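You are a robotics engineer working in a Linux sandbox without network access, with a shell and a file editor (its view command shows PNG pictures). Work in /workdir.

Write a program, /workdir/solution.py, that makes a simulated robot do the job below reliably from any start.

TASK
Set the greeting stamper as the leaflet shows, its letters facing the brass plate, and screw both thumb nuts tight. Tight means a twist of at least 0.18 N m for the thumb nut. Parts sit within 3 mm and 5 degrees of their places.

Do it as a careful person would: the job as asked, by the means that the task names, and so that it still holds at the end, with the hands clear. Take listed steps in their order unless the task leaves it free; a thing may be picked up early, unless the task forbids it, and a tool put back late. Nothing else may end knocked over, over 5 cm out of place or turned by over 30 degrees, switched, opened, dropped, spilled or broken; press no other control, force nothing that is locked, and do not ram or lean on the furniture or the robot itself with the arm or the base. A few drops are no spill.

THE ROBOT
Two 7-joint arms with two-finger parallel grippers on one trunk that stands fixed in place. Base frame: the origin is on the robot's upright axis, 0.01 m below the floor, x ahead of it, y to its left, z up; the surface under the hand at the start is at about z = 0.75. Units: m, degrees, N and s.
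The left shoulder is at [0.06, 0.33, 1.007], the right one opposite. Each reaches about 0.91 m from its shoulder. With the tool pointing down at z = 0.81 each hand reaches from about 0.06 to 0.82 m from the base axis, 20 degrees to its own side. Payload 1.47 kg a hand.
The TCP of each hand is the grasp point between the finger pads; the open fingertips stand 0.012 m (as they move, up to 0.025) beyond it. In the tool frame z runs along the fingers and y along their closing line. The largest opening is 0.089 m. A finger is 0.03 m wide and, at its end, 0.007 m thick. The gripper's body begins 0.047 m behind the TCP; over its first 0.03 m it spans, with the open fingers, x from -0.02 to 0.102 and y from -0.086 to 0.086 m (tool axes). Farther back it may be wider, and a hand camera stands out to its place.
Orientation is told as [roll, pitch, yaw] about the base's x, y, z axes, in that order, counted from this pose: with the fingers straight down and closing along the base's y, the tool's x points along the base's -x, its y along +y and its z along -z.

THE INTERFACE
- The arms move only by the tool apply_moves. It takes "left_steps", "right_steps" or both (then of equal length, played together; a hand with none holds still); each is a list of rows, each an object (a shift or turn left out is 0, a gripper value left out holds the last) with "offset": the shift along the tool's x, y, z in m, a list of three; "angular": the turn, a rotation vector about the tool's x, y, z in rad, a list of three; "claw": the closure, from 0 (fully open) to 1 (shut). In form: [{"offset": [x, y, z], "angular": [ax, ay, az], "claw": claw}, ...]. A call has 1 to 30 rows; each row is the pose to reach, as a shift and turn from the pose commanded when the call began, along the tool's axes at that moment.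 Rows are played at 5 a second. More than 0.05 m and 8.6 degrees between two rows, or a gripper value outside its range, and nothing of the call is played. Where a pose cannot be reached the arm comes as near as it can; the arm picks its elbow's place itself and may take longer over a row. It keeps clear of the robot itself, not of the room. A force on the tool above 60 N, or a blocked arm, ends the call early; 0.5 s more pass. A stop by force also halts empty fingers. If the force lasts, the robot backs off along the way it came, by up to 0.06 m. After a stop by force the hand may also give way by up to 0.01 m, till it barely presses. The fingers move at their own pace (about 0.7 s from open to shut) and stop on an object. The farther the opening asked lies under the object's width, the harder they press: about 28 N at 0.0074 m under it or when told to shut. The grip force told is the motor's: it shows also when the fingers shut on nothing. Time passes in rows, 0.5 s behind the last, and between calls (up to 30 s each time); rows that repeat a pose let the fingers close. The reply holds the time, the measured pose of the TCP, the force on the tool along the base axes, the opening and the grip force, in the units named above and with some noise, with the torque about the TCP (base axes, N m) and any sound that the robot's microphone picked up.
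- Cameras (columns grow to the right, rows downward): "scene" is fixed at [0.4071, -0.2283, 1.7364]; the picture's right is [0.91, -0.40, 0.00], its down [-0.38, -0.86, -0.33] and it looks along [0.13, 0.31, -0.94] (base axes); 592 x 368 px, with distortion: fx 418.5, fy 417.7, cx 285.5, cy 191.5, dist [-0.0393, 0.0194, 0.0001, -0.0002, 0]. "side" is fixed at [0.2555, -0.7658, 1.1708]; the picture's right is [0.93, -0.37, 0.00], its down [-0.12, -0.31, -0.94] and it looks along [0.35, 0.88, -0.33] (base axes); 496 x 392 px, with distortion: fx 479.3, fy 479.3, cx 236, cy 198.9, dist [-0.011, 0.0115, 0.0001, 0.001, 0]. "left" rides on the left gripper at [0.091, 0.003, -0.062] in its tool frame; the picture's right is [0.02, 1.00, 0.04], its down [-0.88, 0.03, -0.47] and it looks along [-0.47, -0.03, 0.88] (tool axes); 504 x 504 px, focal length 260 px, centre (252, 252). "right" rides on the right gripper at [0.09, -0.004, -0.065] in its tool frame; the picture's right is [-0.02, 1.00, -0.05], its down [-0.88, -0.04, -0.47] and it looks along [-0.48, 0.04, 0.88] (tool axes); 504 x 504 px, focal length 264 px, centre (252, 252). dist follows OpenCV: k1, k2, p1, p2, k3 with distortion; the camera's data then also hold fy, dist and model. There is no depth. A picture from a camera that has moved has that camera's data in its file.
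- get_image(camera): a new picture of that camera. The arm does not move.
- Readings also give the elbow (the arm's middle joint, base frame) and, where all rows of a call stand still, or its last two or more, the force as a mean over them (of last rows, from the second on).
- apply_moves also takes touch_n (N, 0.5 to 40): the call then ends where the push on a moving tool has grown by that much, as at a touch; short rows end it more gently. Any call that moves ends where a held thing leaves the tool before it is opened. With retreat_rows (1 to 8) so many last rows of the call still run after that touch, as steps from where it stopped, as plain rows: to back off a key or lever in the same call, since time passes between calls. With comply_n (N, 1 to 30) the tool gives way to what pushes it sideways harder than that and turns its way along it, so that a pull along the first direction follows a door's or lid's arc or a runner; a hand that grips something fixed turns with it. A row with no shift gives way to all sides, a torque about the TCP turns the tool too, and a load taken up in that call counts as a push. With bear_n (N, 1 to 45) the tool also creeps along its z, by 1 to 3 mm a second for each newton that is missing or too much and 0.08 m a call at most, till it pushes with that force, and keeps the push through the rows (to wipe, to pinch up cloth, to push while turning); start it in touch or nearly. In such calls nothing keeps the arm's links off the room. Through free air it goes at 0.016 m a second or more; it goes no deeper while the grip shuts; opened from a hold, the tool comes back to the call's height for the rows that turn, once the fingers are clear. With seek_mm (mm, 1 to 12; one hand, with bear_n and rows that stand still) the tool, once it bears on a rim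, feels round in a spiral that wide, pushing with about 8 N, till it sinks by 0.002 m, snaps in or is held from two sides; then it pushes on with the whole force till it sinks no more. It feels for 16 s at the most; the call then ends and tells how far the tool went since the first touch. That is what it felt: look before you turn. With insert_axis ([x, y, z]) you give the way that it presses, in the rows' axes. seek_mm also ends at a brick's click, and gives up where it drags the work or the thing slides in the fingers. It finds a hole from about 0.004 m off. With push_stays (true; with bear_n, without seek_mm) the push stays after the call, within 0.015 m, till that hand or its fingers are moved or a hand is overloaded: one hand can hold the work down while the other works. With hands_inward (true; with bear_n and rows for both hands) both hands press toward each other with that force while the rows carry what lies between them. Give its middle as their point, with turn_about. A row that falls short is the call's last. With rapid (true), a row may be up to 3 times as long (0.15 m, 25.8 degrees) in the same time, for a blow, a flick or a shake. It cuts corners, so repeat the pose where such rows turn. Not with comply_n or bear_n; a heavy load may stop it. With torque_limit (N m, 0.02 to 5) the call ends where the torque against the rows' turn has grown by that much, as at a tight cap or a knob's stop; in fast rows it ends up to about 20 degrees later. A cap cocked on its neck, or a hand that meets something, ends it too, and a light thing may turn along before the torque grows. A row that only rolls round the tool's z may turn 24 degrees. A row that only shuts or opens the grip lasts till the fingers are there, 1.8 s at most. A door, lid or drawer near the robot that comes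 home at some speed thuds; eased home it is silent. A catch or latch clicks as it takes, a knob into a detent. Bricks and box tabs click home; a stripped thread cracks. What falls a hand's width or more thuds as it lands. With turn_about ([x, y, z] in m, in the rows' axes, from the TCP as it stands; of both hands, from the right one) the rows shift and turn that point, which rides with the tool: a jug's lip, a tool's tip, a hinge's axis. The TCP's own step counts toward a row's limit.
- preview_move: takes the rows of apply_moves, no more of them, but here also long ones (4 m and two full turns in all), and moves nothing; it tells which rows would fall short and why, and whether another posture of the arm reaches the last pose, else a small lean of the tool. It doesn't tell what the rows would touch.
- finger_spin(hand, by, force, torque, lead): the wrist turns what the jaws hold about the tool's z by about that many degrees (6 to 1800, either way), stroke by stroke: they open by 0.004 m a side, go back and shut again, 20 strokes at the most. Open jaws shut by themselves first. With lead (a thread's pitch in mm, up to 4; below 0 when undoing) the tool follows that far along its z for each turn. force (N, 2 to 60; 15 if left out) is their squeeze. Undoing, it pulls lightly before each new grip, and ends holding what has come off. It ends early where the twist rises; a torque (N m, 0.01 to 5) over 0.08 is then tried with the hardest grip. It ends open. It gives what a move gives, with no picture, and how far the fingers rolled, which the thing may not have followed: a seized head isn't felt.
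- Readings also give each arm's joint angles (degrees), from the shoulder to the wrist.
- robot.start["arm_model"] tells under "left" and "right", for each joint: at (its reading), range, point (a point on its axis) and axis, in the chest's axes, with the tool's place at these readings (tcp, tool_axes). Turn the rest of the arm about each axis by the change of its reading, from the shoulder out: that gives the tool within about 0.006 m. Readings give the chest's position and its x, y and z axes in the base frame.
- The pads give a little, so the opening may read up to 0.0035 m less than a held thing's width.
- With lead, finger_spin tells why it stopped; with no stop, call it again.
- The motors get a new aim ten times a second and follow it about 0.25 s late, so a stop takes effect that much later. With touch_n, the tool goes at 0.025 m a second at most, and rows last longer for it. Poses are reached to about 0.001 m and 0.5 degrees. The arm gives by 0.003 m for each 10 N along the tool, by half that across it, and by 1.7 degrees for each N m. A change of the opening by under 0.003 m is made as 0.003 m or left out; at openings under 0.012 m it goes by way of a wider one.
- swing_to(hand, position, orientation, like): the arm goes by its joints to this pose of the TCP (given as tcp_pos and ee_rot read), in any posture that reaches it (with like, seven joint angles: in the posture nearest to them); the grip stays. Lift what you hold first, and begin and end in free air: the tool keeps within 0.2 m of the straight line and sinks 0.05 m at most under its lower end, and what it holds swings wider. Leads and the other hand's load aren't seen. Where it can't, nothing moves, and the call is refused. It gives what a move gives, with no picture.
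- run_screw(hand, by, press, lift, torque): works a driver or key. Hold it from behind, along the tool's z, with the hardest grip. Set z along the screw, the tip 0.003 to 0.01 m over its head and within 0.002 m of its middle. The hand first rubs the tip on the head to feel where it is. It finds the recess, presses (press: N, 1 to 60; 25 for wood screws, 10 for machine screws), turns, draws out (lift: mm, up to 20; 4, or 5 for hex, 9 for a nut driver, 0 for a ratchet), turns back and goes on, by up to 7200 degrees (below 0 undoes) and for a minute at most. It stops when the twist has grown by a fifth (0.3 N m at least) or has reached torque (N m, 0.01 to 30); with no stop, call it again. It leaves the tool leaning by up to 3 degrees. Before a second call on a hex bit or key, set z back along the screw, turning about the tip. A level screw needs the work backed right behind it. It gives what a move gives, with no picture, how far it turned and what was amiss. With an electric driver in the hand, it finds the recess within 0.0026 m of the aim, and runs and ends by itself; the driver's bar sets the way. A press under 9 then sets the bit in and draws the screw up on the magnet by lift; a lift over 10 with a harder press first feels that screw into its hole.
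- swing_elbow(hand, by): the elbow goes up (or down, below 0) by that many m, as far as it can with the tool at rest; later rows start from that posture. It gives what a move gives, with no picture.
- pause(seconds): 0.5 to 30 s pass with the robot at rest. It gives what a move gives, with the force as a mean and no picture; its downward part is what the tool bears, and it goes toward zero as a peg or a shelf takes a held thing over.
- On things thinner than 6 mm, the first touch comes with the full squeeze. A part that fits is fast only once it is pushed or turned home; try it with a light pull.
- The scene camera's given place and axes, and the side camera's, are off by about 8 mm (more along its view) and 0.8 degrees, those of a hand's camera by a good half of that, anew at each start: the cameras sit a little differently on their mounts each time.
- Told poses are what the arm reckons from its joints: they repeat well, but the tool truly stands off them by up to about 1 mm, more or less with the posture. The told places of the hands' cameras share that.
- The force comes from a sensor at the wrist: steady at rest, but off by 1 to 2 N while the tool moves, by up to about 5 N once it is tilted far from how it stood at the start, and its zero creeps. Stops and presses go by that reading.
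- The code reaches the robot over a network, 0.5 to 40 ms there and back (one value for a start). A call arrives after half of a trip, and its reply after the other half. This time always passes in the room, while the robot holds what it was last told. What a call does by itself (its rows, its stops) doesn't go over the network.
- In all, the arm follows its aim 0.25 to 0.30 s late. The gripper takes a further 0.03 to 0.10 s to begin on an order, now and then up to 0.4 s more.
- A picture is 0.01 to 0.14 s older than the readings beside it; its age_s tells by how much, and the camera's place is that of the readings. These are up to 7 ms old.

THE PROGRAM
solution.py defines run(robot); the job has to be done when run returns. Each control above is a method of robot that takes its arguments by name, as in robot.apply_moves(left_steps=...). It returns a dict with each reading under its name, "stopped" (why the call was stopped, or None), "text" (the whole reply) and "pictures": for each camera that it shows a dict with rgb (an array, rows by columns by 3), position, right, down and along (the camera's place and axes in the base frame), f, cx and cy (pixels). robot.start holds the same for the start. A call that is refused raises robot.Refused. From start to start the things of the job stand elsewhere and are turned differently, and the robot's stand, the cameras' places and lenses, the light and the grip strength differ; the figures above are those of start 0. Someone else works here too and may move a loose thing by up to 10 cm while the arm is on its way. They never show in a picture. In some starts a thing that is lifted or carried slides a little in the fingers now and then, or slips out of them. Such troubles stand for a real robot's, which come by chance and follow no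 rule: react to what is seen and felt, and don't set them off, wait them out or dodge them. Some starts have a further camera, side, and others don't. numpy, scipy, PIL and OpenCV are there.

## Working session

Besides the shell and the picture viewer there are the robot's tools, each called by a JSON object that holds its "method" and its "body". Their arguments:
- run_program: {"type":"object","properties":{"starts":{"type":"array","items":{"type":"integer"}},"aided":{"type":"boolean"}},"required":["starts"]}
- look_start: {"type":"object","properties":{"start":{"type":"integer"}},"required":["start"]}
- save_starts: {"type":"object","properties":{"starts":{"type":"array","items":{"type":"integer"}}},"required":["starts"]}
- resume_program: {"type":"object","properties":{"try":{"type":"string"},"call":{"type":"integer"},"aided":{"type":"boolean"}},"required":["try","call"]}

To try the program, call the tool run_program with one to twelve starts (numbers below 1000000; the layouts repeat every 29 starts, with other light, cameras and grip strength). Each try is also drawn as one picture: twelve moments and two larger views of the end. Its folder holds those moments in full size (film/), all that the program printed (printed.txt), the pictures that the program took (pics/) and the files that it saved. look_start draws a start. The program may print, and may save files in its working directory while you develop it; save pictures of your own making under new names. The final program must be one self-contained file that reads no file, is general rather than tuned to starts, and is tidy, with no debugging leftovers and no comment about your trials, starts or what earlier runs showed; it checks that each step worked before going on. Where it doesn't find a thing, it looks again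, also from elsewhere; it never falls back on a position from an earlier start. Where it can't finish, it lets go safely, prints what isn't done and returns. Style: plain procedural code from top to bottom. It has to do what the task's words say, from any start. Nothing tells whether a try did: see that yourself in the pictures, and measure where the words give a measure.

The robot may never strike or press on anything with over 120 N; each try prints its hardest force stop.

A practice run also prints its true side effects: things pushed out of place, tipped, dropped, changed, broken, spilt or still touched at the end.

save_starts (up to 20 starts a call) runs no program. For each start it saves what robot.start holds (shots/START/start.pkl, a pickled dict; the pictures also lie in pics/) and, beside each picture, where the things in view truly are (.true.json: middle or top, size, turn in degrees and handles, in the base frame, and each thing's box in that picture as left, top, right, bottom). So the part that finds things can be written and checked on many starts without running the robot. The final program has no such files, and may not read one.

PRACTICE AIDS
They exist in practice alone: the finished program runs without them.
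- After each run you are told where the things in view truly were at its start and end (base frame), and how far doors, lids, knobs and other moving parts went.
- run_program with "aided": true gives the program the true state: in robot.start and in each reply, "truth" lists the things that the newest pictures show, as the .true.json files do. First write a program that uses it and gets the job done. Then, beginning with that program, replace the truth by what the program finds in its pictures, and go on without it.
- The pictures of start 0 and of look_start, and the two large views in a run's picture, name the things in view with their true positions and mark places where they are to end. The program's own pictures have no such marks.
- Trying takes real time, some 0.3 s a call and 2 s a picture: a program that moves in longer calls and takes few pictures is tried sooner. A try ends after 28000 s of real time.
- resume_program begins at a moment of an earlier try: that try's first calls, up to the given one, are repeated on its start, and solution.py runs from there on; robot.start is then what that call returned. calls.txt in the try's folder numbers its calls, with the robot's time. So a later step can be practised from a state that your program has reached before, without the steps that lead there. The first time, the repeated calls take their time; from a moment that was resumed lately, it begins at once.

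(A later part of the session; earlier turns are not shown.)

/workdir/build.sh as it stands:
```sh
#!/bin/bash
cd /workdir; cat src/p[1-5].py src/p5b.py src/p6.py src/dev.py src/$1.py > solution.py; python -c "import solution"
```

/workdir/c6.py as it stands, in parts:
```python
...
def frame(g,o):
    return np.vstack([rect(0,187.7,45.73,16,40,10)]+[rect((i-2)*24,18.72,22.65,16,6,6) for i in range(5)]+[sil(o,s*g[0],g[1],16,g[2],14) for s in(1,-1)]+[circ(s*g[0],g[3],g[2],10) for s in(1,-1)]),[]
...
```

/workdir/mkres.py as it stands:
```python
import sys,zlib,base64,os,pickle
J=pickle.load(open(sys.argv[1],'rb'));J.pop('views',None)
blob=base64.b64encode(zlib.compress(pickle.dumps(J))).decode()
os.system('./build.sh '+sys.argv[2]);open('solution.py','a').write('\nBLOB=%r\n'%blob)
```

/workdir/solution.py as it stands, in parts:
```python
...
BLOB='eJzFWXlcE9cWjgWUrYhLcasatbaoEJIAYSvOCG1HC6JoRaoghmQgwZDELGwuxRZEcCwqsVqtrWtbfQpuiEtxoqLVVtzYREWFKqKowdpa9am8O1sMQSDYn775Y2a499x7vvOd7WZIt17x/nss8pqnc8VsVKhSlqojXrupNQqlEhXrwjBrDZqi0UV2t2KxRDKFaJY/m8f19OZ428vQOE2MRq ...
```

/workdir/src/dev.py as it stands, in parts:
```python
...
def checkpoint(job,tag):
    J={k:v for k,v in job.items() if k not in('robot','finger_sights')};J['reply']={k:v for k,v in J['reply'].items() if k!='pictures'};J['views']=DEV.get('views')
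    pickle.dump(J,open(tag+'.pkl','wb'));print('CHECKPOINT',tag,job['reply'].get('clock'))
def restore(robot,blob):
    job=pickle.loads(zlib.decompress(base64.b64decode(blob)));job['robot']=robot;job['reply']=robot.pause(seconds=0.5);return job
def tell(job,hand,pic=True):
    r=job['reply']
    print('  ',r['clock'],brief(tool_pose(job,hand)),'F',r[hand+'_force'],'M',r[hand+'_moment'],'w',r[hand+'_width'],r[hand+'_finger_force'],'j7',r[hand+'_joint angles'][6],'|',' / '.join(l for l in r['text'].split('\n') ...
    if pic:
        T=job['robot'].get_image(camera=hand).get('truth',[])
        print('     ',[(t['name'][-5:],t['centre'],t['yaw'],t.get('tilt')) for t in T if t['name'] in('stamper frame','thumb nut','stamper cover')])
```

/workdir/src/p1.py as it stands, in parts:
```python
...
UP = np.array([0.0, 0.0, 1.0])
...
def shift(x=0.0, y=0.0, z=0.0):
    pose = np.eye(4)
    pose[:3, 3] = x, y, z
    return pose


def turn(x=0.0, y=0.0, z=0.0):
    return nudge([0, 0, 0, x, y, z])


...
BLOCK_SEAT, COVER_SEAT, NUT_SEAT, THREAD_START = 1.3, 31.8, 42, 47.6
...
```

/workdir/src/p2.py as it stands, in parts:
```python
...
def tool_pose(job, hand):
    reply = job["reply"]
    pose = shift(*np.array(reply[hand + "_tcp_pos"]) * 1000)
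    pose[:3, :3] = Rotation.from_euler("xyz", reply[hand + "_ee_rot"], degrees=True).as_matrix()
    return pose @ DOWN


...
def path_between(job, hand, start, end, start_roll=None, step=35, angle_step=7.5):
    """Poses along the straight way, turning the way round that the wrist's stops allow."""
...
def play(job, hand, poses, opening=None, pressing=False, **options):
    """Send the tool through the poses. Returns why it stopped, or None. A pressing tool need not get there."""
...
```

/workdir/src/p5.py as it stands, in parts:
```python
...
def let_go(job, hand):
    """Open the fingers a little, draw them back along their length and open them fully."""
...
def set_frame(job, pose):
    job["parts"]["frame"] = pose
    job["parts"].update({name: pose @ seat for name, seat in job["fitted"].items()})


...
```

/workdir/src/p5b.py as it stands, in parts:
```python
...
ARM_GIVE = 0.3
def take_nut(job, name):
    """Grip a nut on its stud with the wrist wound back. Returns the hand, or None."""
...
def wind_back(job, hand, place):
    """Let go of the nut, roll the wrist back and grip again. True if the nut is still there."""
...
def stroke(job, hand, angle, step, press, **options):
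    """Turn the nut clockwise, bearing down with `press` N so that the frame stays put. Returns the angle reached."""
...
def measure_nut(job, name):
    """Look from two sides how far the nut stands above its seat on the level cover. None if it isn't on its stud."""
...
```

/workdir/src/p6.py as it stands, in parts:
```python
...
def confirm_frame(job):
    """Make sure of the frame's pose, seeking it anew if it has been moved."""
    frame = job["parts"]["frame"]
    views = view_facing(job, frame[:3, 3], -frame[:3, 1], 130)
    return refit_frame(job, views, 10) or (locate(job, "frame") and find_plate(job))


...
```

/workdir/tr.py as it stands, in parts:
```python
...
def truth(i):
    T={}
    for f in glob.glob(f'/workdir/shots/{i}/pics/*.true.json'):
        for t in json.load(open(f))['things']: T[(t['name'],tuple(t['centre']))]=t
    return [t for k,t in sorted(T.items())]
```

{"method": "resume_program", "body": {"try": "016_start7", "call": 578, "aided": true}}

```text
start 7: the program ran to its end; ended at 1206 s after 77 calls; force stops 0; side effects: none; picture: runs/018_start7/film.png
truly, at the start (base frame, m): stamper frame middle [0.673, -0.124, 0.779], turned 87.0 degrees; red type block middle [0.512, -0.239, 0.769], turned -118.0 degrees; purple type block middle [0.582, 0.062, 0.769], turned 144.0 degrees; blue type block middle [0.495, -0.163, 0.764], turned 81.0 degrees; orange type block middle [0.498, -0.317, 0.769], turned 125.0 degrees; green type block middle [0.676, 0.062, 0.769], turned -153.0 degrees; stamper cover middle [0.768, -0.14, 0.783], turned -92.0 degrees; thumb nut middle [0.669, -0.277, 0.76], turned 121.0 degrees; thumb nut middle [0.705, -0.472, 0.76], turned -112.0 degrees; stamper parts board middle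 [0.67, -0.198, 0.75], turned -100.0 degrees
truly, at the end (base frame, m): stamper frame middle [0.669, -0.134, 0.779], turned 73.0 degrees; red type block middle [0.654, -0.183, 0.771], turned 73.0 degrees; purple type block middle [0.662, -0.159, 0.771], turned 73.0 degrees; blue type block middle [0.669, -0.135, 0.771], turned 73.0 degrees; orange type block middle [0.676, -0.111, 0.771], turned 73.0 degrees; green type block middle [0.684, -0.086, 0.771], turned 73.0 degrees; stamper cover middle [0.669, -0.134, 0.816], turned 73.0 degrees; thumb nut middle [0.645, -0.212, 0.805], turned -119.0 degrees; thumb nut middle [0.693, -0.057, 0.804], turned -77.0 degrees; stamper parts board middle [0.67, -0.198, 0.75], turned -100.0 degrees; stamper leaflet middle [0.933, -0.247, 0.88], turned -100.0 degrees; painted t-shirt middle [0.73, 0.371, 0.779], its own corners (two of the hem, then the upper outer ends) [[0.809, 0.361, 0.749], [0.736, 0.366, 0.749], [0.7, 0.476, 0.749], [0.77, 0.285, 0.749]], the middle of its top edge [0.652, 0.408, 0.753], 20% lying open
-0.132, 0.816], 70.0, 0), ('b nut', [0.638, -0.209, 0.805], -122.0, 0), ('b nut', [0.693, -0.055, 0.807], -133.0, 0)]
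   1147.1 <693.4 -56.6 828.0 v0.1,0.2 y97.3> F [0.5, 2.1, 0.1] M [-0.02, -0.06, -0.02] w 0.0273 27.8 j7 100.7 | 
      [('frame', [0.665, -0.135, 0.779], 69.0, 0), ('cover', [0.665, -0.135, 0.816], 70.0, 0), ('b nut', [0.637, -0.211, 0.805], -123.0, 0), ('b nut', [0.694, -0.058, 0.806], 11.0, 0)]
   1156.7 <693.3 -58.0 827.7 v-0.2,0.1 y97.6> F [0.1, -2.2, 1.5] M [-0.03, -0.06, 0.01] w 0.0267 27.6 j7 100.5 | 
      [('frame', [0.665, -0.134, 0.779], 70.0, 0), ('cover', [0.665, -0.134, 0.816], 70.0, 0), ('b nut', [0.637, -0.21, 0.805], -122.0, 0), ('b nut', [0.693, -0.057, 0.806], 155.0, 0)]
   1168.3 <693.1 -57.1 826.0 v-0.0,0.1 y97.4> F [-1.5, -1.3, 0.3] M [0.0, -0.09, -0.01] w 0.0273 27.9 j7 100.0 | 
      [('frame', [0.665, -0.133, 0.779], 70.0, 0), ('cover', [0.665, -0.134, 0.816], 70.0, 0), ('b nut', [0.637, -0.21, 0.805], -122.0, 0), ('b nut', [0.693, -0.057, 0.805], -61.0, 0)]
   1180.1 <693.2 -56.4 825.8 v-0.1,0.1 y97.3> F [-0.2, 0.0, -0.3] M [0.01, -0.07, -0.01] w 0.0267 28.1 j7 100.4 | 
      [('frame', [0.665, -0.133, 0.779], 70.0, 0), ('cover', [0.665, -0.133, 0.816], 70.0, 0), ('b nut', [0.636, -0.21, 0.805], -123.0, 0), ('b nut', [0.694, -0.057, 0.804], 83.0, 0)]
   STOP right stopped in row 21 (right hand): the torque grew by the amount asked; the commanded pose is now the measured one <692.8 -56.5 825.4 v0.0,-0.0 y97.4> <692.9 -56.3 825.5 v-0.3,-0.1 y153.4> [26.3, 54.3, -5.2, 59.0, 4.2, 66.9, 48.2]
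   1190.5 <692.9 -56.3 825.5 v-0.3,-0.1 y153.4> F [-1.3, 0.4, 0.6] M [0.07, -0.12, -0.08] w 0.0267 27.9 j7 48.2 | stopped in row 21 (right hand): the torque grew by the amount asked; the commanded pose is now the measured one
      [('frame', [0.669, -0.134, 0.779], 73.0, 0), ('cover', [0.669, -0.134, 0.816], 73.0, 0), ('b nut', [0.645, -0.212, 0.805], -119.0, 0), ('b nut', [0.693, -0.057, 0.804], -77.0, 0)]
1206  fit_part (view6 view7) second nut -> (<692.9 -56.1 796.7 ^0.0,-0.0 y72.1> 0.84)  
1206  fit_part (view6 view7) frame -> (<669.0 -133.9 752.9 ^0.0,-0.0 y72.9> 0.74)  
1206 measure_nut second nut -> 0.01  
   1206.2 <692.8 -56.5 862.1 v-0.2,-0.1 y-156.4> F [-0.5, 0.0, -0.7] M [0.01, -0.08, -0.01] w 0.0887 0.0 j7 1.3 | 
      [('frame', [0.669, -0.134, 0.779], 73.0, 0), ('cover', [0.669, -0.134, 0.816], 73.0, 0), ('b nut', [0.645, -0.212, 0.805], -119.0, 0), ('b nut', [0.693, -0.057, 0.804], -77.0, 0)]
CHECKPOINT end 1206.2
```

```bash
cd /workdir && cat runs/018*/printed.txt | cut -c1-260 | sed -n 15,32p; tail -16 runs/018*/calls.txt
```

```text
1100  fit_part (view5) frame -> (<667.7 -133.9 753.3 ^0.0,-0.0 y72.1> 0.60)  
1104  creep right <692.8 -56.6 829.3 v-1.1,-1.2 y-42.9> -> 1.94  <693.3 -56.0 831.1 v-1.3,-1.1 y-43.0>[0.0, 0.2, 1.5]
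1104 insert right -> True  
   1104.2 <693.3 -56.0 831.1 v-1.3,-1.1 y-43.0> F [0.0, 0.2, 1.5] M [0.0, -0.01, 0.01] w 0.0267 27.6 j7 -104.0 | 
      [('frame', [0.67, -0.135, 0.78], 72.0, 0), ('cover', [0.67, -0.135, 0.816], 72.0, 0), ('b nut', [0.645, -0.213, 0.805], -120.0, 0), ('b nut', [0.694, -0.057, 0.809], 10.0, 0)]
   1107.9 <692.8 -56.5 830.1 v-1.3,-1.3 y101.0> F [-0.5, 0.4, 2.5] M [-0.13, 0.06, -0.01] w 0.0267 28.0 j7 97.8 | 
      [('frame', [0.669, -0.135, 0.78], 72.0, 1), ('cover', [0.669, -0.135, 0.816], 72.0, 1), ('b nut', [0.644, -0.213, 0.805], -120.0, 1), ('b nut', [0.694, -0.057, 0.809], 155.0, 1)]
   1118.3 <692.8 -56.1 828.4 v0.3,0.1 y97.4> F [-0.3, 0.3, -0.6] M [0.1, -0.11, 0.0] w 0.0273 27.7 j7 100.4 | 
      [('frame', [0.669, -0.133, 0.78], 73.0, 0), ('cover', [0.67, -0.134, 0.817], 73.0, 0), ('b nut', [0.645, -0.212, 0.805], -119.0, 0), ('b nut', [0.693, -0.056, 0.809], -61.0, 0)]
   1128.6 <693.0 -56.5 829.0 v-0.1,-0.1 y97.2> F [0.6, 1.1, -0.1] M [0.0, -0.06, -0.01] w 0.0267 28.2 j7 100.9 | 
      [('frame', [0.667, -0.137, 0.779], 71.0, 0), ('cover', [0.667, -0.137, 0.816], 71.0, 0), ('b nut', [0.641, -0.214, 0.805], -121.0, 0), ('b nut', [0.694, -0.06, 0.808], 83.0, 0)]
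   1137.8 <693.4 -57.6 828.6 v-0.1,0.2 y97.5> F [-1.4, -1.8, 0.1] M [-0.02, -0.07, -0.01] w 0.0267 28.0 j7 100.6 | 
      [('frame', [0.666, -0.132, 0.779], 70.0, 0), ('cover', [0.666, -0.132, 0.816], 70.0, 0), ('b nut', [0.638, -0.209, 0.805], -122.0, 0), ('b nut', [0.693, -0.055, 0.807], -133.0, 0)]
   1147.1 <693.4 -56.6 828.0 v0.1,0.2 y97.3> F [0.5, 2.1, 0.1] M [-0.02, -0.06, -0.02] w 0.0273 27.8 j7 100.7 | 
      [('frame', [0.665, -0.135, 0.779], 69.0, 0), ('cover', [0.665, -0.135, 0.816], 70.0, 0), ('b nut', [0.637, -0.211, 0.805], -123.0, 0), ('b nut', [0.694, -0.058, 0.806], 11.0, 0)]
   1156.7 <693.3 -58.0 827.7 v-0.2,0.1 y97.6> F [0.1, -2.2, 1.5] M [-0.03, -0.06, 0.01] w 0.0267 27.6 j7 100.5 | 
      [('frame', [0.665, -0.134, 0.779], 70.0, 0), ('cover', [0.665, -0.134, 0.816], 70.0, 0), ('b nut', [0.637, -0.21, 0.805], -122.0, 0), ('b nut', [0.693, -0.057, 0.806], 155.0, 0)]
   1168.3 <693.1 -57.1 826.0 v-0.0,0.1 y97.4> F [-1.5, -1.3, 0.3] M [0.0, -0.09, -0.01] w 0.0273 27.9 j7 100.0 | 
640 1181.5 s apply_moves
641 1184.3 s apply_moves
642 1185.7 s apply_moves
643 1190.5 s apply_moves
644 1190.5 s get_image
645 1191.9 s apply_moves
646 1193.7 s apply_moves
647 1194.6 s apply_moves
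648 1196.2 s apply_moves
649 1199.3 s apply_moves
650 1200.3 s pause
651 1200.3 s get_image
652 1205.2 s apply_moves
653 1206.2 s pause
654 1206.2 s get_image
655 1206.3 s get_image
```

```bash
cd /workdir && cat runs/018*/printed.txt | cut -c1-200 | sed -n 4,15p; cat > src/x3.py <<'E'
def curve(job,name,step,limit,count,press=16):
    hand=take_nut(job,name);assert hand
    tell(job,hand)
    start=job['aim'][hand];give=press*ARM_GIVE
    play(job,hand,[start@shift(z=give*t) for t in(.3,.6,1,1,1,1)],pressing=True);tell(job,hand)
    for i in range(1,count):
        a=i*step
        P=[start@turn(z=a-step*(1-t))@shift(z=give+a/360) for t in (.33,.66,1,1,1,1)]
        play(job,hand,P,pressing=True);tell(job,hand,pic=i%2==0)
        if job['reply'][hand+'_moment'][2]>limit: break
    tell(job,hand)
    play(job,hand,[job['aim'][hand]@shift(z=-give*t) for t in(.5,1,1,1)],pressing=True);tell(job,hand)
    let_go(job,hand);set_frame(job,job['parts']['frame'])
    measure_nut(job,name);tell(job,hand)
def run(robot):
    job=restore(robot,BLOB);s=job['scale'];hand='right'
    try:
        curve(job,'first nut',12,0.24,25)
        checkpoint(job,'one')
        curve(job,'second nut',3,0.24,25)
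    finally: checkpoint(job,'end')
E
python mkres.py runs/018_start7/end.pkl x3
```

```text
1077 choose_grip second nut -> (right <0.0 0.0 29.0 v-0.0,0.0 y-165.0> 27.11)  
1083  fit_part (view3) second nut -> (<705.4 -471.2 752.9 ^0.0,-0.0 y0.0> 0.87)  
1088  creep right <705.4 -471.2 781.9 v0.0,-0.0 y-165.0> -> 0.47  <705.7 -471.4 781.6 v0.1,0.1 y-165.0>[-0.3, 0.1, -0.5]
1089 pick right second nut -> True  (second nut <-0.2 0.1 28.8 v-0.0,0.0 y-165.0>) w26.7
1097   fit_part (view4) second nut -> (<692.4 -57.9 824.6 ^-0.2,0.1 y122.0> 0.93)  
1097   fit_part (view4) second nut -> (<691.6 -57.2 825.3 ^0.7,1.1 y122.0> 0.97)  
1097  check_hold  -> True  <-0.5 0.0 28.8 v-0.0,0.0 y-165.0> w26.7
1097  fit_part (view4) frame -> (<667.6 -134.1 753.6 ^0.0,-0.0 y72.0> 0.62)  
1100   fit_part (view5) second nut -> (<692.6 -56.8 809.6 ^-0.1,0.2 y122.0> 0.92)  
1100   fit_part (view5) second nut -> (<691.6 -55.8 810.6 ^0.9,1.3 y122.0> 0.94)  
1100  check_hold  -> True  <0.9 -0.0 27.9 v0.0,1.6 y-165.0> w26.7
1100  fit_part (view5) frame -> (<667.7 -133.9 753.3 ^0.0,-0.0 y72.1> 0.60)  
```

{"method": "resume_program", "body": {"try": "018_start7", "call": 655, "aided": true}}

```text
start 7: the program crashed; ended at 1466 s after 177 calls; force stops 0; side effects: the hand isn't clear of gs cover; picture: runs/019_start7/film.png
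truly, at the start (base frame, m): stamper frame middle [0.673, -0.124, 0.779], turned 87.0 degrees; red type block middle [0.512, -0.239, 0.769], turned -118.0 degrees; purple type block middle [0.582, 0.062, 0.769], turned 144.0 degrees; blue type block middle [0.495, -0.163, 0.764], turned 81.0 degrees; orange type block middle [0.498, -0.317, 0.769], turned 125.0 degrees; green type block middle [0.676, 0.062, 0.769], turned -153.0 degrees; stamper cover middle [0.768, -0.14, 0.783], turned -92.0 degrees; thumb nut middle [0.669, -0.277, 0.76], turned 121.0 degrees; thumb nut middle [0.705, -0.472, 0.76], turned -112.0 degrees; stamper parts board middle [0.67, -0.198, 0.75], turned -100.0 degrees
truly, at the end (base frame, m): stamper frame middle [0.722, -0.188, 0.779], turned 18.0 degrees; red type block middle [0.674, -0.204, 0.771], turned 18.0 degrees; purple type block middle [0.698, -0.196, 0.771], turned 18.0 degrees; blue type block middle [0.722, -0.189, 0.771], turned 18.0 degrees; orange type block middle [0.745, -0.181, 0.771], turned 18.0 degrees; green type block middle [0.769, -0.173, 0.771], turned 18.0 degrees; stamper cover middle [0.722, -0.189, 0.816], turned 18.0 degrees; thumb nut middle [0.644, -0.213, 0.804], turned -43.0 degrees; thumb nut middle [0.799, -0.164, 0.804], turned -132.0 degrees; stamper parts board middle [0.67, -0.198, 0.75], turned -100.0 degrees; stamper leaflet middle [0.933, -0.247, 0.88], turned -100.0 degrees; painted t-shirt middle [0.73, 0.371, 0.779], its own corners (two of the hem, then the upper outer ends) [[0.809, 0.361, 0.749], [0.736, 0.366, 0.749], [0.7, 0.476, 0.749], [0.77, 0.285, 0.749]], the middle of its top edge [0.652, 0.408, 0.753], 20% lying open
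xamine frame <720.0 -190.0 753.2 ^-0.0,0.0 y20.0> -> False  None
1366     fit_part (view21) frame -> (<745.0 -178.3 753.5 ^0.0,-0.0 y19.4> 0.16)  
1366    examine frame <744.0 -182.0 753.2 ^-0.0,0.0 y20.0> -> False  None
1380     fit_part (view22) frame -> (<656.6 428.5 746.9 ^0.0,-0.0 y77.7> 0.10)  
1380    examine frame <662.0 436.0 753.2 ^-0.0,0.0 y75.0> -> False  None
1384     fit_part (view23) frame -> (<642.2 595.2 747.4 ^0.0,-0.0 y169.7> 0.16)  
1384    examine frame <632.0 586.0 753.2 ^-0.0,0.0 y170.0> -> False  None
1428     fit_part (view32) frame -> (<721.1 -187.8 753.1 ^-0.0,0.0 y17.7> 0.45)  
1433     fit_part (view32 view33) frame -> (<721.2 -188.0 752.7 ^0.0,0.0 y17.7> 0.44)  
1440     fit_part (view32 view33 view34) frame -> (<721.2 -188.0 752.8 ^0.0,0.0 y17.7> 0.42)  
1440    examine frame <720.0 -190.0 753.2 ^-0.0,0.0 y20.0> -> False  None
1443     fit_part (view35) frame -> (<745.5 -178.2 753.4 ^0.0,0.0 y19.4> 0.19)  
1443    examine frame <744.0 -182.0 753.2 ^-0.0,0.0 y20.0> -> False  None
1455     fit_part (view36) frame -> (<657.3 445.6 747.0 ^0.0,-0.0 y71.1> 0.09)  
1455    examine frame <662.0 436.0 753.2 ^-0.0,0.0 y75.0> -> False  None
1457     fit_part (view37) frame -> (<680.6 500.5 747.2 ^0.0,0.0 y72.5> 0.10)  
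1457    examine frame <678.0 498.0 753.2 ^-0.0,0.0 y75.0> -> False  None
1457   locate frame -> False [16s] 
1457  confirm_frame  -> False [16s] 
1466  fit_part (view2 view3 view38) first nut -> (<643.7 -212.8 796.7 ^0.0,-0.0 y72.9> 0.83)  
CHECKPOINT end 1466.1
Traceback (most recent call last):
  File "solution.py", line 1629, in run
    curve(job,'first nut',12,0.24,25)
    ~~~~~^^^^^^^^^^^^^^^^^^^^^^^^^^^^
  File "solution.py", line 1625, in curve
    measure_nut(job,name);tell(job,hand)
    ~~~~~~~~~~~^^^^^^^^^^
  File "solution.py", line 1578, in g
    try: r=f(*a,**k)
           ~^^^^^^^^
  File "solution.py", line 1415, in measure_nut
    if quality > 0.5 and (refit_frame(job, views) or confirm_frame(job)):
                          ~~~~~~~~~~~^^^^^^^^^^^^
  File "solution.py", line 1292, in refit_frame
    pose, quality = fit_part(job, views, "frame", job["parts"]["frame"], (reach, reach, 0, 0, 0, reach * 0.7),
                                                  ~~~~~~~~~~~~^^^^^^^^^
KeyError: 'frame'
```

```bash
cd /workdir && cat runs/019*/printed.txt | sed -e "s/('cover'[^)]*), //" -e 's/ w 0.02[0-9]* [0-9.]* j7//' | cut -c1-170 | sed -n 1,54p; grep -n . runs/019*/calls.txt | sed -n 655,668p
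```

```text
1212  fit_part (view1) first nut -> (<644.6 -212.5 796.6 ^0.0,-0.0 y72.9> 0.79)  
1218  creep right <644.6 -212.5 826.3 v0.0,0.0 y-58.6> -> 0.94  <645.1 -213.2 826.0 v-0.1,0.2 y-58.5>[-0.7, 0.0, -0.7]
1219 pick right first nut -> True  (first nut <0.7 0.1 30.3 v-0.0,-0.0 y-131.5>) w26.7
   1219.2 <645.0 -213.1 826.9 v-0.1,0.2 y-58.5> F [-1.1, 0.1, -0.5] M [-0.01, -0.1, -0.01] -101.3 | 
      [('frame', [0.669, -0.134, 0.779], 73.0, 0), ('b nut', [0.644, -0.212, 0.805], -119.0, 0), ('b nut', [0.693, -0.057, 0.804], -77.0, 0)]
   1221.0 <645.4 -213.1 826.9 v-0.1,0.2 y-58.5> F [-4.9, -1.3, 7.2] M [-0.03, 0.05, 0.02] -101.3 | 
      [('frame', [0.669, -0.134, 0.779], 73.0, 0), ('b nut', [0.645, -0.212, 0.804], -119.0, 0), ('b nut', [0.693, -0.056, 0.804], -77.0, 0)]
   1222.9 <645.6 -212.9 826.7 v-0.3,-0.0 y-70.2> F [-4.7, -1.8, 7.4] M [0.0, 0.05, 0.01] -90.3 | 
   1224.6 <645.6 -212.9 826.7 v-0.4,0.0 y-82.5> F [-4.7, -1.7, 7.4] M [-0.02, 0.07, 0.02] -79.0 | 
      [('frame', [0.67, -0.134, 0.779], 73.0, 0), ('b nut', [0.646, -0.212, 0.804], -143.0, 0), ('b nut', [0.694, -0.056, 0.804], -77.0, 0)]
   1226.5 <645.5 -212.8 826.6 v-0.4,0.0 y-94.5> F [-2.6, -1.5, 6.8] M [-0.01, 0.11, 0.02] -67.9 | 
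   1228.2 <645.5 -212.7 826.6 v-0.4,0.1 y-106.4> F [-2.9, -1.4, 6.6] M [-0.02, 0.07, 0.02] -57.0 | 
      [('frame', [0.67, -0.134, 0.779], 73.0, 0), ('b nut', [0.646, -0.212, 0.804], -167.0, 0), ('b nut', [0.694, -0.056, 0.804], -77.0, 0)]
   1230.1 <645.7 -212.6 826.5 v-0.3,0.1 y-118.2> F [-4.7, -1.4, 7.1] M [-0.03, 0.06, 0.02] -46.1 | 
   1231.8 <645.8 -212.4 826.5 v-0.3,0.1 y-130.1> F [-4.8, -1.7, 7.0] M [0.02, 0.09, 0.02] -35.2 | 
      [('frame', [0.67, -0.134, 0.779], 73.0, 0), ('b nut', [0.647, -0.212, 0.804], 169.0, 0), ('b nut', [0.694, -0.056, 0.804], -77.0, 0)]
   1233.7 <645.8 -212.3 826.5 v-0.2,0.1 y-142.5> F [-4.8, -1.7, 7.1] M [0.02, 0.1, 0.03] -23.9 | 
   1235.5 <645.7 -212.1 826.5 v0.0,-0.3 y-154.0> F [-2.4, -0.4, 5.9] M [0.03, 0.03, 0.02] -13.4 | 
      [('frame', [0.671, -0.134, 0.779], 73.0, 0), ('b nut', [0.647, -0.212, 0.804], 146.0, 0), ('b nut', [0.694, -0.055, 0.804], -77.0, 0)]
   1237.3 <645.7 -211.8 826.4 v-0.1,-0.4 y-166.2> F [-2.4, -0.4, 5.7] M [0.01, -0.01, 0.02] -2.0 | 
   1239.0 <645.9 -211.7 826.5 v-0.1,-0.4 y-178.3> F [-2.2, -0.4, 5.6] M [-0.13, -0.11, 0.03] 9.1 | 
      [('frame', [0.671, -0.134, 0.779], 73.0, 0), ('b nut', [0.648, -0.212, 0.804], 121.0, 0), ('b nut', [0.694, -0.055, 0.804], -77.0, 0)]
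   1240.9 <646.1 -211.4 826.4 v-0.2,-0.3 y169.6> F [-2.3, -0.4, 5.6] M [-0.14, -0.08, 0.03] 20.3 | 
   1242.7 <646.3 -211.2 826.4 v-0.2,-0.2 y157.7> F [-1.4, 0.7, 5.3] M [-0.11, -0.06, 0.03] 31.3 | 
      [('frame', [0.671, -0.134, 0.779], 73.0, 0), ('b nut', [0.648, -0.212, 0.804], 98.0, 0), ('b nut', [0.695, -0.056, 0.804], -77.0, 0)]
   1244.5 <646.4 -211.1 826.2 v-0.3,-0.4 y145.7> F [-0.4, 1.2, 3.9] M [-0.09, 0.04, 0.03] 42.4 | 
   1246.3 <646.5 -211.4 826.1 v-0.1,-0.2 y133.8> F [-0.5, 0.9, 4.1] M [-0.05, -0.05, 0.03] 53.2 | 
      [('frame', [0.674, -0.135, 0.779], 72.0, 0), ('b nut', [0.648, -0.213, 0.804], 74.0, 0), ('b nut', [0.699, -0.058, 0.804], -79.0, 0)]
   1248.1 <646.5 -211.8 826.1 v-0.2,-0.2 y121.8> F [-1.5, -0.4, 4.8] M [-0.04, 0.06, 0.06] 64.2 | 
   1249.9 <646.7 -211.7 826.0 v-0.2,-0.3 y109.8> F [-0.9, -0.1, 4.7] M [-0.05, 0.08, 0.07] 75.3 | 
      [('frame', [0.676, -0.137, 0.779], 70.0, 0), ('b nut', [0.648, -0.213, 0.804], 50.0, 0), ('b nut', [0.705, -0.06, 0.804], -81.0, 0)]
   1251.7 <646.6 -212.1 826.0 v-0.1,-0.2 y97.9> F [-0.9, -0.3, 4.4] M [-0.06, -0.03, 0.11] 86.0 | 
   1253.5 <646.4 -212.4 826.0 v-0.3,-0.4 y85.8> F [-1.3, -0.1, 4.5] M [0.03, -0.04, 0.1] 97.4 | 
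      [('frame', [0.68, -0.139, 0.779], 66.0, 0), ('b nut', [0.647, -0.214, 0.804], 27.0, 0), ('b nut', [0.713, -0.065, 0.804], -84.0, 0)]
   1255.3 <646.2 -212.6 826.0 v-0.1,-0.3 y74.0> F [-1.8, -1.0, 4.5] M [-0.05, -0.13, 0.11] 107.9 | 
   1257.1 <646.3 -211.9 826.1 v-0.1,-0.5 y61.8> F [0.7, -0.1, 3.9] M [-0.02, 0.0, 0.04] 119.1 | 
      [('frame', [0.69, -0.145, 0.779], 57.0, 0), ('b nut', [0.646, -0.213, 0.804], 4.0, 0), ('b nut', [0.734, -0.076, 0.804], -93.0, 0)]
   1258.9 <646.2 -212.3 826.1 v0.0,-0.4 y50.1> F [-1.0, -0.2, 4.8] M [0.02, 0.08, 0.11] 128.9 | 
   1260.7 <646.9 -211.5 825.7 v0.0,-0.4 y38.2> F [-0.1, 0.9, 3.8] M [-0.08, -0.11, 0.09] 139.9 | 
      [('frame', [0.708, -0.159, 0.779], 41.0, 0), ('b nut', [0.647, -0.213, 0.804], -19.0, 0), ('b nut', [0.77, -0.105, 0.804], -109.0, 0)]
   1262.5 <646.6 -211.6 825.7 v-0.0,-0.4 y26.0> F [0.5, 0.8, 3.6] M [-0.05, -0.14, 0.09] 151.0 | 
   1264.3 <646.3 -211.3 826.0 v-0.1,-0.5 y13.9> F [-0.6, 1.0, 4.5] M [0.0, -0.04, 0.09] 162.2 | 
      [('frame', [0.723, -0.187, 0.779], 18.0, 0), ('b nut', [0.646, -0.212, 0.804], -43.0, 0), ('b nut', [0.801, -0.162, 0.804], -132.0, 0)]
   1264.3 <646.3 -211.3 826.0 v-0.1,-0.5 y13.9> F [-0.6, 1.0, 4.5] M [0.0, -0.04, 0.09] 162.2 | 
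      [('frame', [0.723, -0.187, 0.779], 18.0, 0), ('b nut', [0.646, -0.212, 0.804], -43.0, 0), ('b nut', [0.801, -0.162, 0.804], -132.0, 0)]
   1265.7 <644.5 -212.5 825.9 v-0.1,-0.3 y13.7> F [-0.7, 0.2, -0.5] M [0.01, -0.11, 0.03] 162.3 | 
      [('frame', [0.722, -0.188, 0.78], 18.0, 0), ('b nut', [0.644, -0.213, 0.804], -43.0, 0), ('b nut', [0.8, -0.164, 0.804], -132.0, 0)]
1280  fit_part (view2 view3) first nut -> (<643.8 -212.8 796.7 ^0.0,-0.0 y72.9> 0.85)  
1280  fit_part (view2 view3) frame -> (<669.9 -129.3 752.3 ^0.0,-0.0 y74.2> 0.05)  
1284   fit_part (view4) frame -> (<675.2 -130.7 752.8 ^0.0,-0.0 y70.3> 0.04)  
1288     fit_part (view5) frame -> (<674.3 -137.3 753.3 ^0.0,-0.0 y73.2> 0.02)  
1288    examine frame <669.0 -133.9 752.9 ^0.0,-0.0 y72.9> -> False  None
1295     fit_part (view7) frame -> (<721.3 -188.2 753.1 ^-0.0,-0.0 y17.6> 0.45)  
1300     fit_part (view7 view8) frame -> (<721.4 -187.9 752.8 ^0.0,0.0 y17.7> 0.46)  
655:655 1206.3 s get_image
656:656 1207.4 s pause
657:657 1211.2 s apply_moves
658:658 1212.2 s pause
659:659 1212.3 s get_image
660:660 1213.9 s apply_moves
661:661 1215.0 s apply_moves
662:662 1217.8 s apply_moves
663:663 1219.2 s apply_moves
664:664 1219.2 s get_image
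665:665 1221.0 s apply_moves
666:666 1221.1 s get_image
667:667 1222.9 s apply_moves
668:668 1224.6 s apply_moves
```

```bash
cd /workdir && cat > src/x3.py <<'E'
def wrench(job,hand):
    return np.r_[job['reply'][hand+'_force'],job['reply'][hand+'_moment']]
def curve(job,name,step,limit,count,press=20,first=0):
    hand=take_nut(job,name);assert hand
    if first:
        stroke(job,hand,first,12,12);wind_back(job,hand,job['aim'][hand][:3,3])
    job['reply']=job['robot'].pause(seconds=1);zero=wrench(job,hand)*0
    tell(job,hand)
    start=job['aim'][hand];give=np.zeros(3);a=0
    for i in range(count):
        give+=((wrench(job,hand)-zero)[:3]-press*UP)*[.15,.15,.3]*(1 if i>0 else .7)
        a+=step*(i>3)
        P=path_between(job,hand,job['aim'][hand],shift(*give)@start@turn(z=a),None,1.5,4)
        play(job,hand,P+P[-1:]*3,pressing=True);tell(job,hand,pic=i%2==0);print('      give',give,a)
        if job['reply'][hand+'_moment'][2]>limit: break
    tell(job,hand)
    P=path_between(job,hand,job['aim'][hand],tool_pose(job,hand),None,1.5,4)
    play(job,hand,P+P[-1:]*2,pressing=True);tell(job,hand)
    let_go(job,hand);set_frame(job,job['parts']['frame'])
    tell(job,hand)
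def run(robot):
    job=restore(robot,BLOB);s=job['scale'];hand='right'
    try:
        curve(job,'first nut',8,0.24,22,first=170)
        checkpoint(job,'one')
        confirm_frame(job)
        curve(job,'second nut',5,0.7,22)
    finally: checkpoint(job,'end')
E
python mkres.py runs/018_start7/end.pkl x3
```

```text
(no output)
```

{"method": "resume_program", "body": {"try": "018_start7", "call": 655, "aided": true}}

```text
start 7: the program crashed; ended at 1476 s after 179 calls; force stops 0; side effects: none; picture: runs/020_start7/film.png
truly, at the start (base frame, m): stamper frame middle [0.673, -0.124, 0.779], turned 87.0 degrees; red type block middle [0.512, -0.239, 0.769], turned -118.0 degrees; purple type block middle [0.582, 0.062, 0.769], turned 144.0 degrees; blue type block middle [0.495, -0.163, 0.764], turned 81.0 degrees; orange type block middle [0.498, -0.317, 0.769], turned 125.0 degrees; green type block middle [0.676, 0.062, 0.769], turned -153.0 degrees; stamper cover middle [0.768, -0.14, 0.783], turned -92.0 degrees; thumb nut middle [0.669, -0.277, 0.76], turned 121.0 degrees; thumb nut middle [0.705, -0.472, 0.76], turned -112.0 degrees; stamper parts board middle [0.67, -0.198, 0.75], turned -100.0 degrees
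truly, at the end (base frame, m): stamper frame middle [0.718, -0.175, 0.779], turned 29.0 degrees; red type block middle [0.674, -0.199, 0.771], turned 29.0 degrees; purple type block middle [0.696, -0.187, 0.771], turned 29.0 degrees; blue type block middle [0.718, -0.175, 0.771], turned 29.0 degrees; orange type block middle [0.74, -0.163, 0.771], turned 29.0 degrees; green type block middle [0.762, -0.15, 0.771], turned 29.0 degrees; stamper cover middle [0.718, -0.175, 0.816], turned 29.0 degrees; thumb nut middle [0.647, -0.214, 0.804], turned -57.0 degrees; thumb nut middle [0.79, -0.135, 0.804], turned -121.0 degrees; stamper parts board middle [0.67, -0.198, 0.75], turned -100.0 degrees; stamper leaflet middle [0.933, -0.247, 0.88], turned -100.0 degrees; painted t-shirt middle [0.73, 0.371, 0.779], its own corners (two of the hem, then the upper outer ends) [[0.809, 0.361, 0.749], [0.736, 0.366, 0.749], [0.7, 0.476, 0.749], [0.77, 0.285, 0.749]], the middle of its top edge [0.652, 0.408, 0.753], 20% lying open

1352    fit_part (view16) frame -> (<717.8 -174.0 753.2 ^-0.0,0.0 y29.3> 0.42)  
1357    fit_part (view16 view17) frame -> (<717.8 -174.1 753.0 ^0.0,0.0 y29.2> 0.39)  
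1363    fit_part (view16 view17 view18) frame -> (<718.2 -174.4 752.5 ^0.0,0.0 y29.3> 0.38)  
1363   examine frame <716.0 -176.0 753.2 ^-0.0,0.0 y30.0> -> False  None
1365    fit_part (view19) frame -> (<742.2 -159.0 753.2 ^0.0,-0.0 y31.0> 0.17)  
1365   examine frame <738.0 -164.0 753.2 ^-0.0,0.0 y30.0> -> False  None
1380    fit_part (view20) frame -> (<657.0 446.0 746.9 ^-0.0,0.0 y70.4> 0.09)  
1380   examine frame <662.0 436.0 753.2 ^-0.0,0.0 y75.0> -> False  None
1383    fit_part (view21) frame -> (<642.4 595.2 747.4 ^0.0,-0.0 y169.7> 0.16)  
1383   examine frame <632.0 586.0 753.2 ^-0.0,0.0 y170.0> -> False  None
1426    fit_part (view30) frame -> (<718.1 -174.2 753.3 ^-0.0,0.0 y29.3> 0.42)  
1432    fit_part (view30 view31) frame -> (<718.0 -174.2 753.3 ^0.0,0.0 y29.2> 0.43)  
1439    fit_part (view30 view31 view32) frame -> (<718.3 -174.6 752.7 ^0.0,-0.0 y29.3> 0.39)  
1439   examine frame <718.0 -176.0 753.2 ^-0.0,0.0 y30.0> -> False  None
1443    fit_part (view33) frame -> (<741.0 -161.6 752.6 ^0.0,0.0 y29.3> 0.34)  
1448    fit_part (view33 view34) frame -> (<744.4 -159.1 751.7 ^0.0,-0.0 y29.2> 0.31)  
1455    fit_part (view33 view34 view35) frame -> (<740.8 -161.7 752.8 ^0.0,0.0 y29.3> 0.29)  
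1455   examine frame <742.0 -162.0 753.2 ^-0.0,0.0 y30.0> -> False  None
1464    fit_part (view36) frame -> (<660.2 446.5 746.9 ^-0.0,-0.0 y77.2> 0.09)  
1464   examine frame <662.0 436.0 753.2 ^-0.0,0.0 y75.0> -> False  None
1466    fit_part (view37) frame -> (<665.7 492.9 746.9 ^-0.0,-0.0 y79.2> 0.14)  
1466   examine frame <676.0 492.0 753.2 ^-0.0,0.0 y75.0> -> False  None
1466  locate frame -> False [17s] 
1466 confirm_frame  -> False [17s] 
1476  fit_part (view38) second nut -> (<692.9 -56.2 796.7 ^0.0,-0.0 y72.9> 0.00)  
1476 pick right second nut -> False  None w88.4
CHECKPOINT end 1475.9
Traceback (most recent call last):
  File "solution.py", line 1638, in run
    curve(job,'second nut',5,0.7,22)
    ~~~~~^^^^^^^^^^^^^^^^^^^^^^^^^^^
  File "solution.py", line 1615, in curve
    hand=take_nut(job,name);assert hand
                                   ^^^^
AssertionError
```

```bash
cd /workdir && cat runs/020*/printed.txt | sed -e "s/('cover'[^)]*), //" -e 's/ w 0.02[0-9]* [0-9.]* j7//' -e "s/'b nut', //g" | cut -c1-150 | sed -n 4,66p | awk '{ if ($1=="give") printf " g%s\n", substr($0,11); else if (substr($1,1,1)=="[") printf " %s", $0; else printf "%s", $0 }' | sed -e 's/  */ /g' | cut -c1-230
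```

```text
 1230.3 <644.9 -212.9 826.3 v0.0,-0.2 y-58.5> F [0.2, 0.3, 0.0] M [0.01, -0.06, 0.02] -101.7 | [('frame', [0.67, -0.135, 0.779], 73.0, 0), ([0.645, -0.213, 0.804], 71.0, 0), ([0.694, -0.057, 0.804], -78.0, 0)] 1232.1 <645.1 -212.9
 1233.9 <645.4 -212.8 826.2 v-0.2,-0.3 y-58.5> F [-5.0, -1.8, 13.4] M [-0.01, 0.18, 0.04] -101.7 | g [-0.46 -0.07 -8.31] 0
 1235.5 <645.8 -212.7 826.1 v-0.2,-0.5 y-58.4> F [-4.3, -1.2, 15.5] M [-0.04, 0.17, 0.03] -101.6 | [('frame', [0.67, -0.135, 0.779], 73.0, 0), ([0.646, -0.213, 0.804], 71.0, 0), ([0.695, -0.057, 0.804], -77.0, 0)] g [ -1.21 -0.34 
 1237.2 <646.0 -212.7 826.1 v-0.1,-0.6 y-58.4> F [-5.1, -1.4, 17.1] M [-0.05, 0.18, 0.04] -101.6 | g [ -1.85 -0.52 -11.64] 0
 1238.9 <646.2 -212.6 826.0 v-0.0,-0.7 y-66.2> F [-3.7, -0.8, 17.1] M [-0.03, 0.08, 0.04] -94.5 | [('frame', [0.671, -0.135, 0.779], 73.0, 0), ([0.647, -0.213, 0.804], 63.0, 0), ([0.695, -0.057, 0.804], -77.0, 0)] g [ -2.62 -0.73 
 1240.8 <646.2 -212.7 825.9 v0.1,-0.8 y-74.4> F [-1.5, -0.5, 16.1] M [-0.05, -0.02, 0.07] -87.1 | g [ -3.17 -0.85 -13.38] 16
 1242.5 <646.3 -212.5 825.8 v-0.2,-0.9 y-82.3> F [-3.1, -0.7, 19.1] M [0.01, 0.08, 0.09] -79.5 | [('frame', [0.671, -0.135, 0.779], 73.0, 0), ([0.647, -0.213, 0.804], 47.0, 0), ([0.695, -0.057, 0.804], -77.0, 0)] g [ -3.4 -0.93 -1
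 1244.4 <646.3 -212.5 825.6 v-0.1,-1.0 y-90.3> F [-1.4, -0.9, 18.4] M [0.01, -0.01, 0.12] -72.3 | g [ -3.86 -1.03 -14.82] 32
 1246.0 <646.1 -212.8 825.6 v-0.1,-0.9 y-98.4> F [-0.6, 0.1, 17.8] M [0.05, 0.0, 0.12] -64.9 | [('frame', [0.671, -0.135, 0.779], 73.0, 0), ([0.647, -0.213, 0.804], 31.0, 0), ([0.696, -0.057, 0.804], -78.0, 0)] g [ -4.07 -1.17 -15
 1247.8 <646.1 -212.8 825.5 v0.1,-1.0 y-106.3> F [-1.5, 0.1, 19.4] M [0.03, 0.01, 0.13] -57.8 | g [ -4.16 -1.15 -15.96] 48
 1249.4 <646.1 -212.7 825.4 v-0.0,-1.0 y-114.3> F [-1.7, -0.2, 19.4] M [-0.02, 0.0, 0.14] -50.4 | [('frame', [0.672, -0.135, 0.779], 72.0, 0), ([0.647, -0.213, 0.804], 16.0, 0), ([0.697, -0.057, 0.804], -78.0, 0)] g [ -4.39 -1.14 
 1251.2 <646.2 -212.7 825.3 v-0.1,-1.0 y-122.3> F [-1.6, -0.3, 19.5] M [0.01, 0.01, 0.16] -42.9 | g [ -4.64 -1.17 -16.32] 64
 1253.0 <645.7 -212.6 824.1 v0.0,-1.2 y-130.5> F [1.6, 0.2, 16.5] M [0.05, -0.08, 0.1] -35.4 | [('frame', [0.673, -0.135, 0.779], 72.0, 0), ([0.647, -0.213, 0.804], 5.0, 0), ([0.698, -0.058, 0.804], -79.0, 0)] g [ -4.88 -1.21 -16.
 1254.8 <645.7 -212.7 822.2 v-0.1,-1.1 y-138.2> F [0.3, 0.6, 16.4] M [0.06, -0.05, 0.12] -28.4 | g [ -4.64 -1.18 -17.52] 80
 1256.4 <645.7 -212.7 821.8 v0.1,-0.9 y-146.2> F [-1.5, -0.9, 18.3] M [0.12, 0.06, 0.06] -21.1 | [('frame', [0.673, -0.136, 0.779], 71.0, 0), ([0.647, -0.213, 0.804], -1.0, 0), ([0.7, -0.058, 0.804], -79.0, 0)] g [ -4.6 -1.09 -18.
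 1258.2 <645.2 -213.1 821.7 v0.3,-1.1 y-154.4> F [-0.4, -0.1, 18.1] M [0.16, 0.12, 0.12] -13.9 | g [ -4.82 -1.23 -19.11] 96
 1260.0 <645.2 -213.4 821.7 v0.3,-1.0 y-162.2> F [-2.0, -1.5, 20.1] M [0.09, 0.06, 0.12] -6.8 | [('frame', [0.679, -0.138, 0.779], 67.0, 0), ([0.646, -0.213, 0.804], -17.0, 0), ([0.711, -0.063, 0.804], -83.0, 0)] g [ -4.88 -1.24 -
 1261.8 <645.2 -213.4 821.7 v0.2,-1.0 y-170.1> F [-1.4, -0.5, 19.6] M [0.05, 0.0, 0.2] 0.6 | g [ -5.18 -1.47 -19.65] 112
 1263.6 <645.6 -213.0 821.7 v0.0,-1.0 y-178.0> F [-1.3, 0.3, 19.6] M [0.01, -0.01, 0.17] 8.0 | [('frame', [0.696, -0.148, 0.779], 53.0, 0), ([0.647, -0.213, 0.804], -32.0, 0), ([0.745, -0.083, 0.804], -97.0, 0)] g [ -5.39 -1.54 -1
 1265.4 <645.3 -213.2 821.7 v-0.1,-1.0 y173.9> F [-1.1, 0.6, 19.4] M [0.01, 0.01, 0.14] 15.5 | g [ -5.59 -1.5 -19.89] 128
 1267.2 <645.0 -213.5 821.7 v-0.2,-1.1 y165.5> F [0.0, -0.5, 19.5] M [-0.2, 0.09, 0.09] 23.2 | [('frame', [0.712, -0.165, 0.78], 37.0, 0), ([0.646, -0.214, 0.804], -49.0, 0), ([0.777, -0.116, 0.804], -113.0, 0)] g [ -5.75 -1.41 -2
 1269.0 <645.4 -213.7 821.7 v-0.2,-1.2 y157.7> F [1.7, 0.4, 18.8] M [-0.23, 0.07, 0.05] 30.4 | g [ -5.75 -1.48 -20.22] 144
 1269.0 <645.4 -213.7 821.7 v-0.2,-1.2 y157.7> F [1.7, 0.4, 18.8] M [-0.23, 0.07, 0.05] 30.4 | [('frame', [0.718, -0.174, 0.78], 29.0, 0), ([0.647, -0.214, 0.804], -57.0, 0), ([0.789, -0.135, 0.805], -121.0, 0)] 1272.4 <645.4 -213
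```

View /workdir/runs/020_start7/film.png

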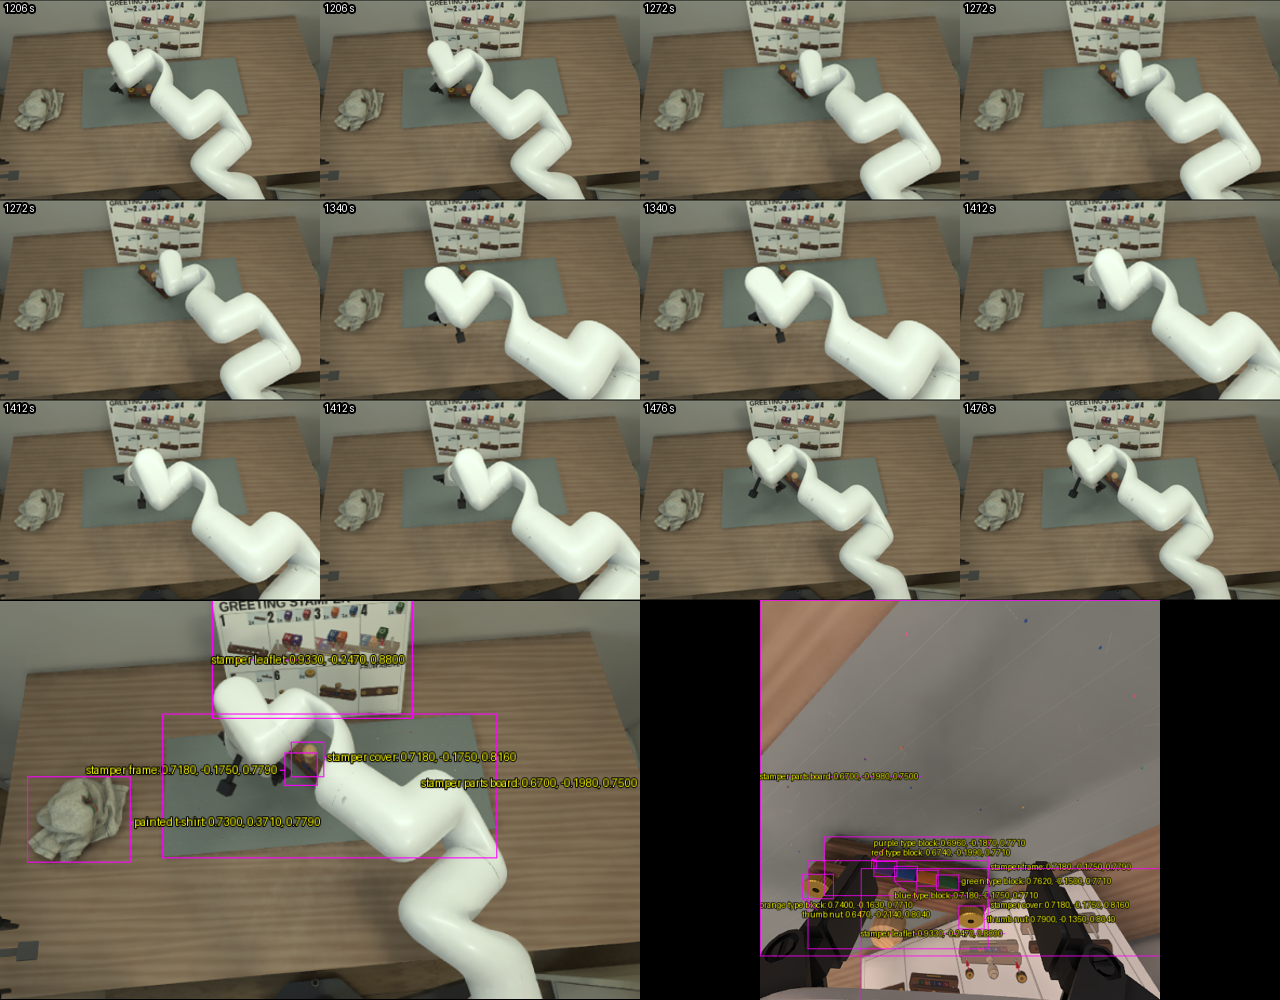

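```bash
cd /workdir && cat tr.py; python - <<'E'
from tr import truth
import numpy as np
for i in range(29):
    T=truth(i)
    T=T if isinstance(T,list) else list(T.values())
    f=[t for t in T if t['name']=='stamper frame'][0];b=[t for t in T if 'board' in t['name'] and 'stamper' in t['name']][0]
    print(i,f['centre'][:2],f['yaw'],'board',b['centre'][:2],b['yaw'],b['size'][:2],[ (t['name'][:12],t['centre'][:2]) for t in T if 'centre' in t and not any(k in t['name'] for k in('stamper','block','nut'))])
E
```

```text
import json,glob
def truth(i):
    T={}
    for f in glob.glob(f'/workdir/shots/{i}/pics/*.true.json'):
        for t in json.load(open(f))['things']: T[(t['name'],tuple(t['centre']))]=t
    return [t for k,t in sorted(T.items())]
0 [0.675, 0.197] -4.0 board [0.666, 0.023] -85.0 [0.78, 0.304] []
1 [0.664, 0.001] -84.0 board [0.702, 0.027] -86.0 [0.769, 0.294] []
2 [0.674, 0.053] 84.0 board [0.659, -0.072] -95.0 [0.791, 0.306] []
3 [0.743, 0.117] 63.0 board [0.727, 0.031] -105.0 [0.746, 0.291] []Traceback (most recent call last):
  File "<stdin>", line 6, in <module>
IndexError: list index out of range
```

```bash
cd /workdir
python - <<'E'
from tr import truth
import numpy as np
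for i in range(29):
    T=truth(i)
    f=([t for t in T if t['name']=='stamper frame']+[dict(centre=[],yaw=None)])[0];b=([t for t in T if 'board' in t['name'] and 'stamper' in t['name']]+[dict(centre=[],yaw=None,size=[])])[0]
    print(i,f['centre'][:2],f['yaw'],'board',b['centre'][:2],b['yaw'],b['size'][:2],[ (t['name'][:12],t['centre'][:2],t['size']) for t in T if 'centre' in t and not any(k in t['name'] for k in('stamper','block','nut'))])
E
```

```text
0 [0.675, 0.197] -4.0 board [0.666, 0.023] -85.0 [0.78, 0.304] []
1 [0.664, 0.001] -84.0 board [0.702, 0.027] -86.0 [0.769, 0.294] []
2 [0.674, 0.053] 84.0 board [0.659, -0.072] -95.0 [0.791, 0.306] []
3 [0.743, 0.117] 63.0 board [0.727, 0.031] -105.0 [0.746, 0.291] []
4 [0.694, 0.175] 96.0 board [] None [] []
5 [0.646, 0.166] -83.0 board [0.677, 0.109] -86.0 [0.757, 0.299] []
6 [0.583, 0.095] 76.0 board [0.622, 0.008] -92.0 [0.74, 0.294] []
7 [0.673, -0.124] 87.0 board [0.67, -0.198] -100.0 [0.766, 0.303] []Traceback (most recent call last):
  File "<stdin>", line 6, in <module>
KeyError: 'size'
```

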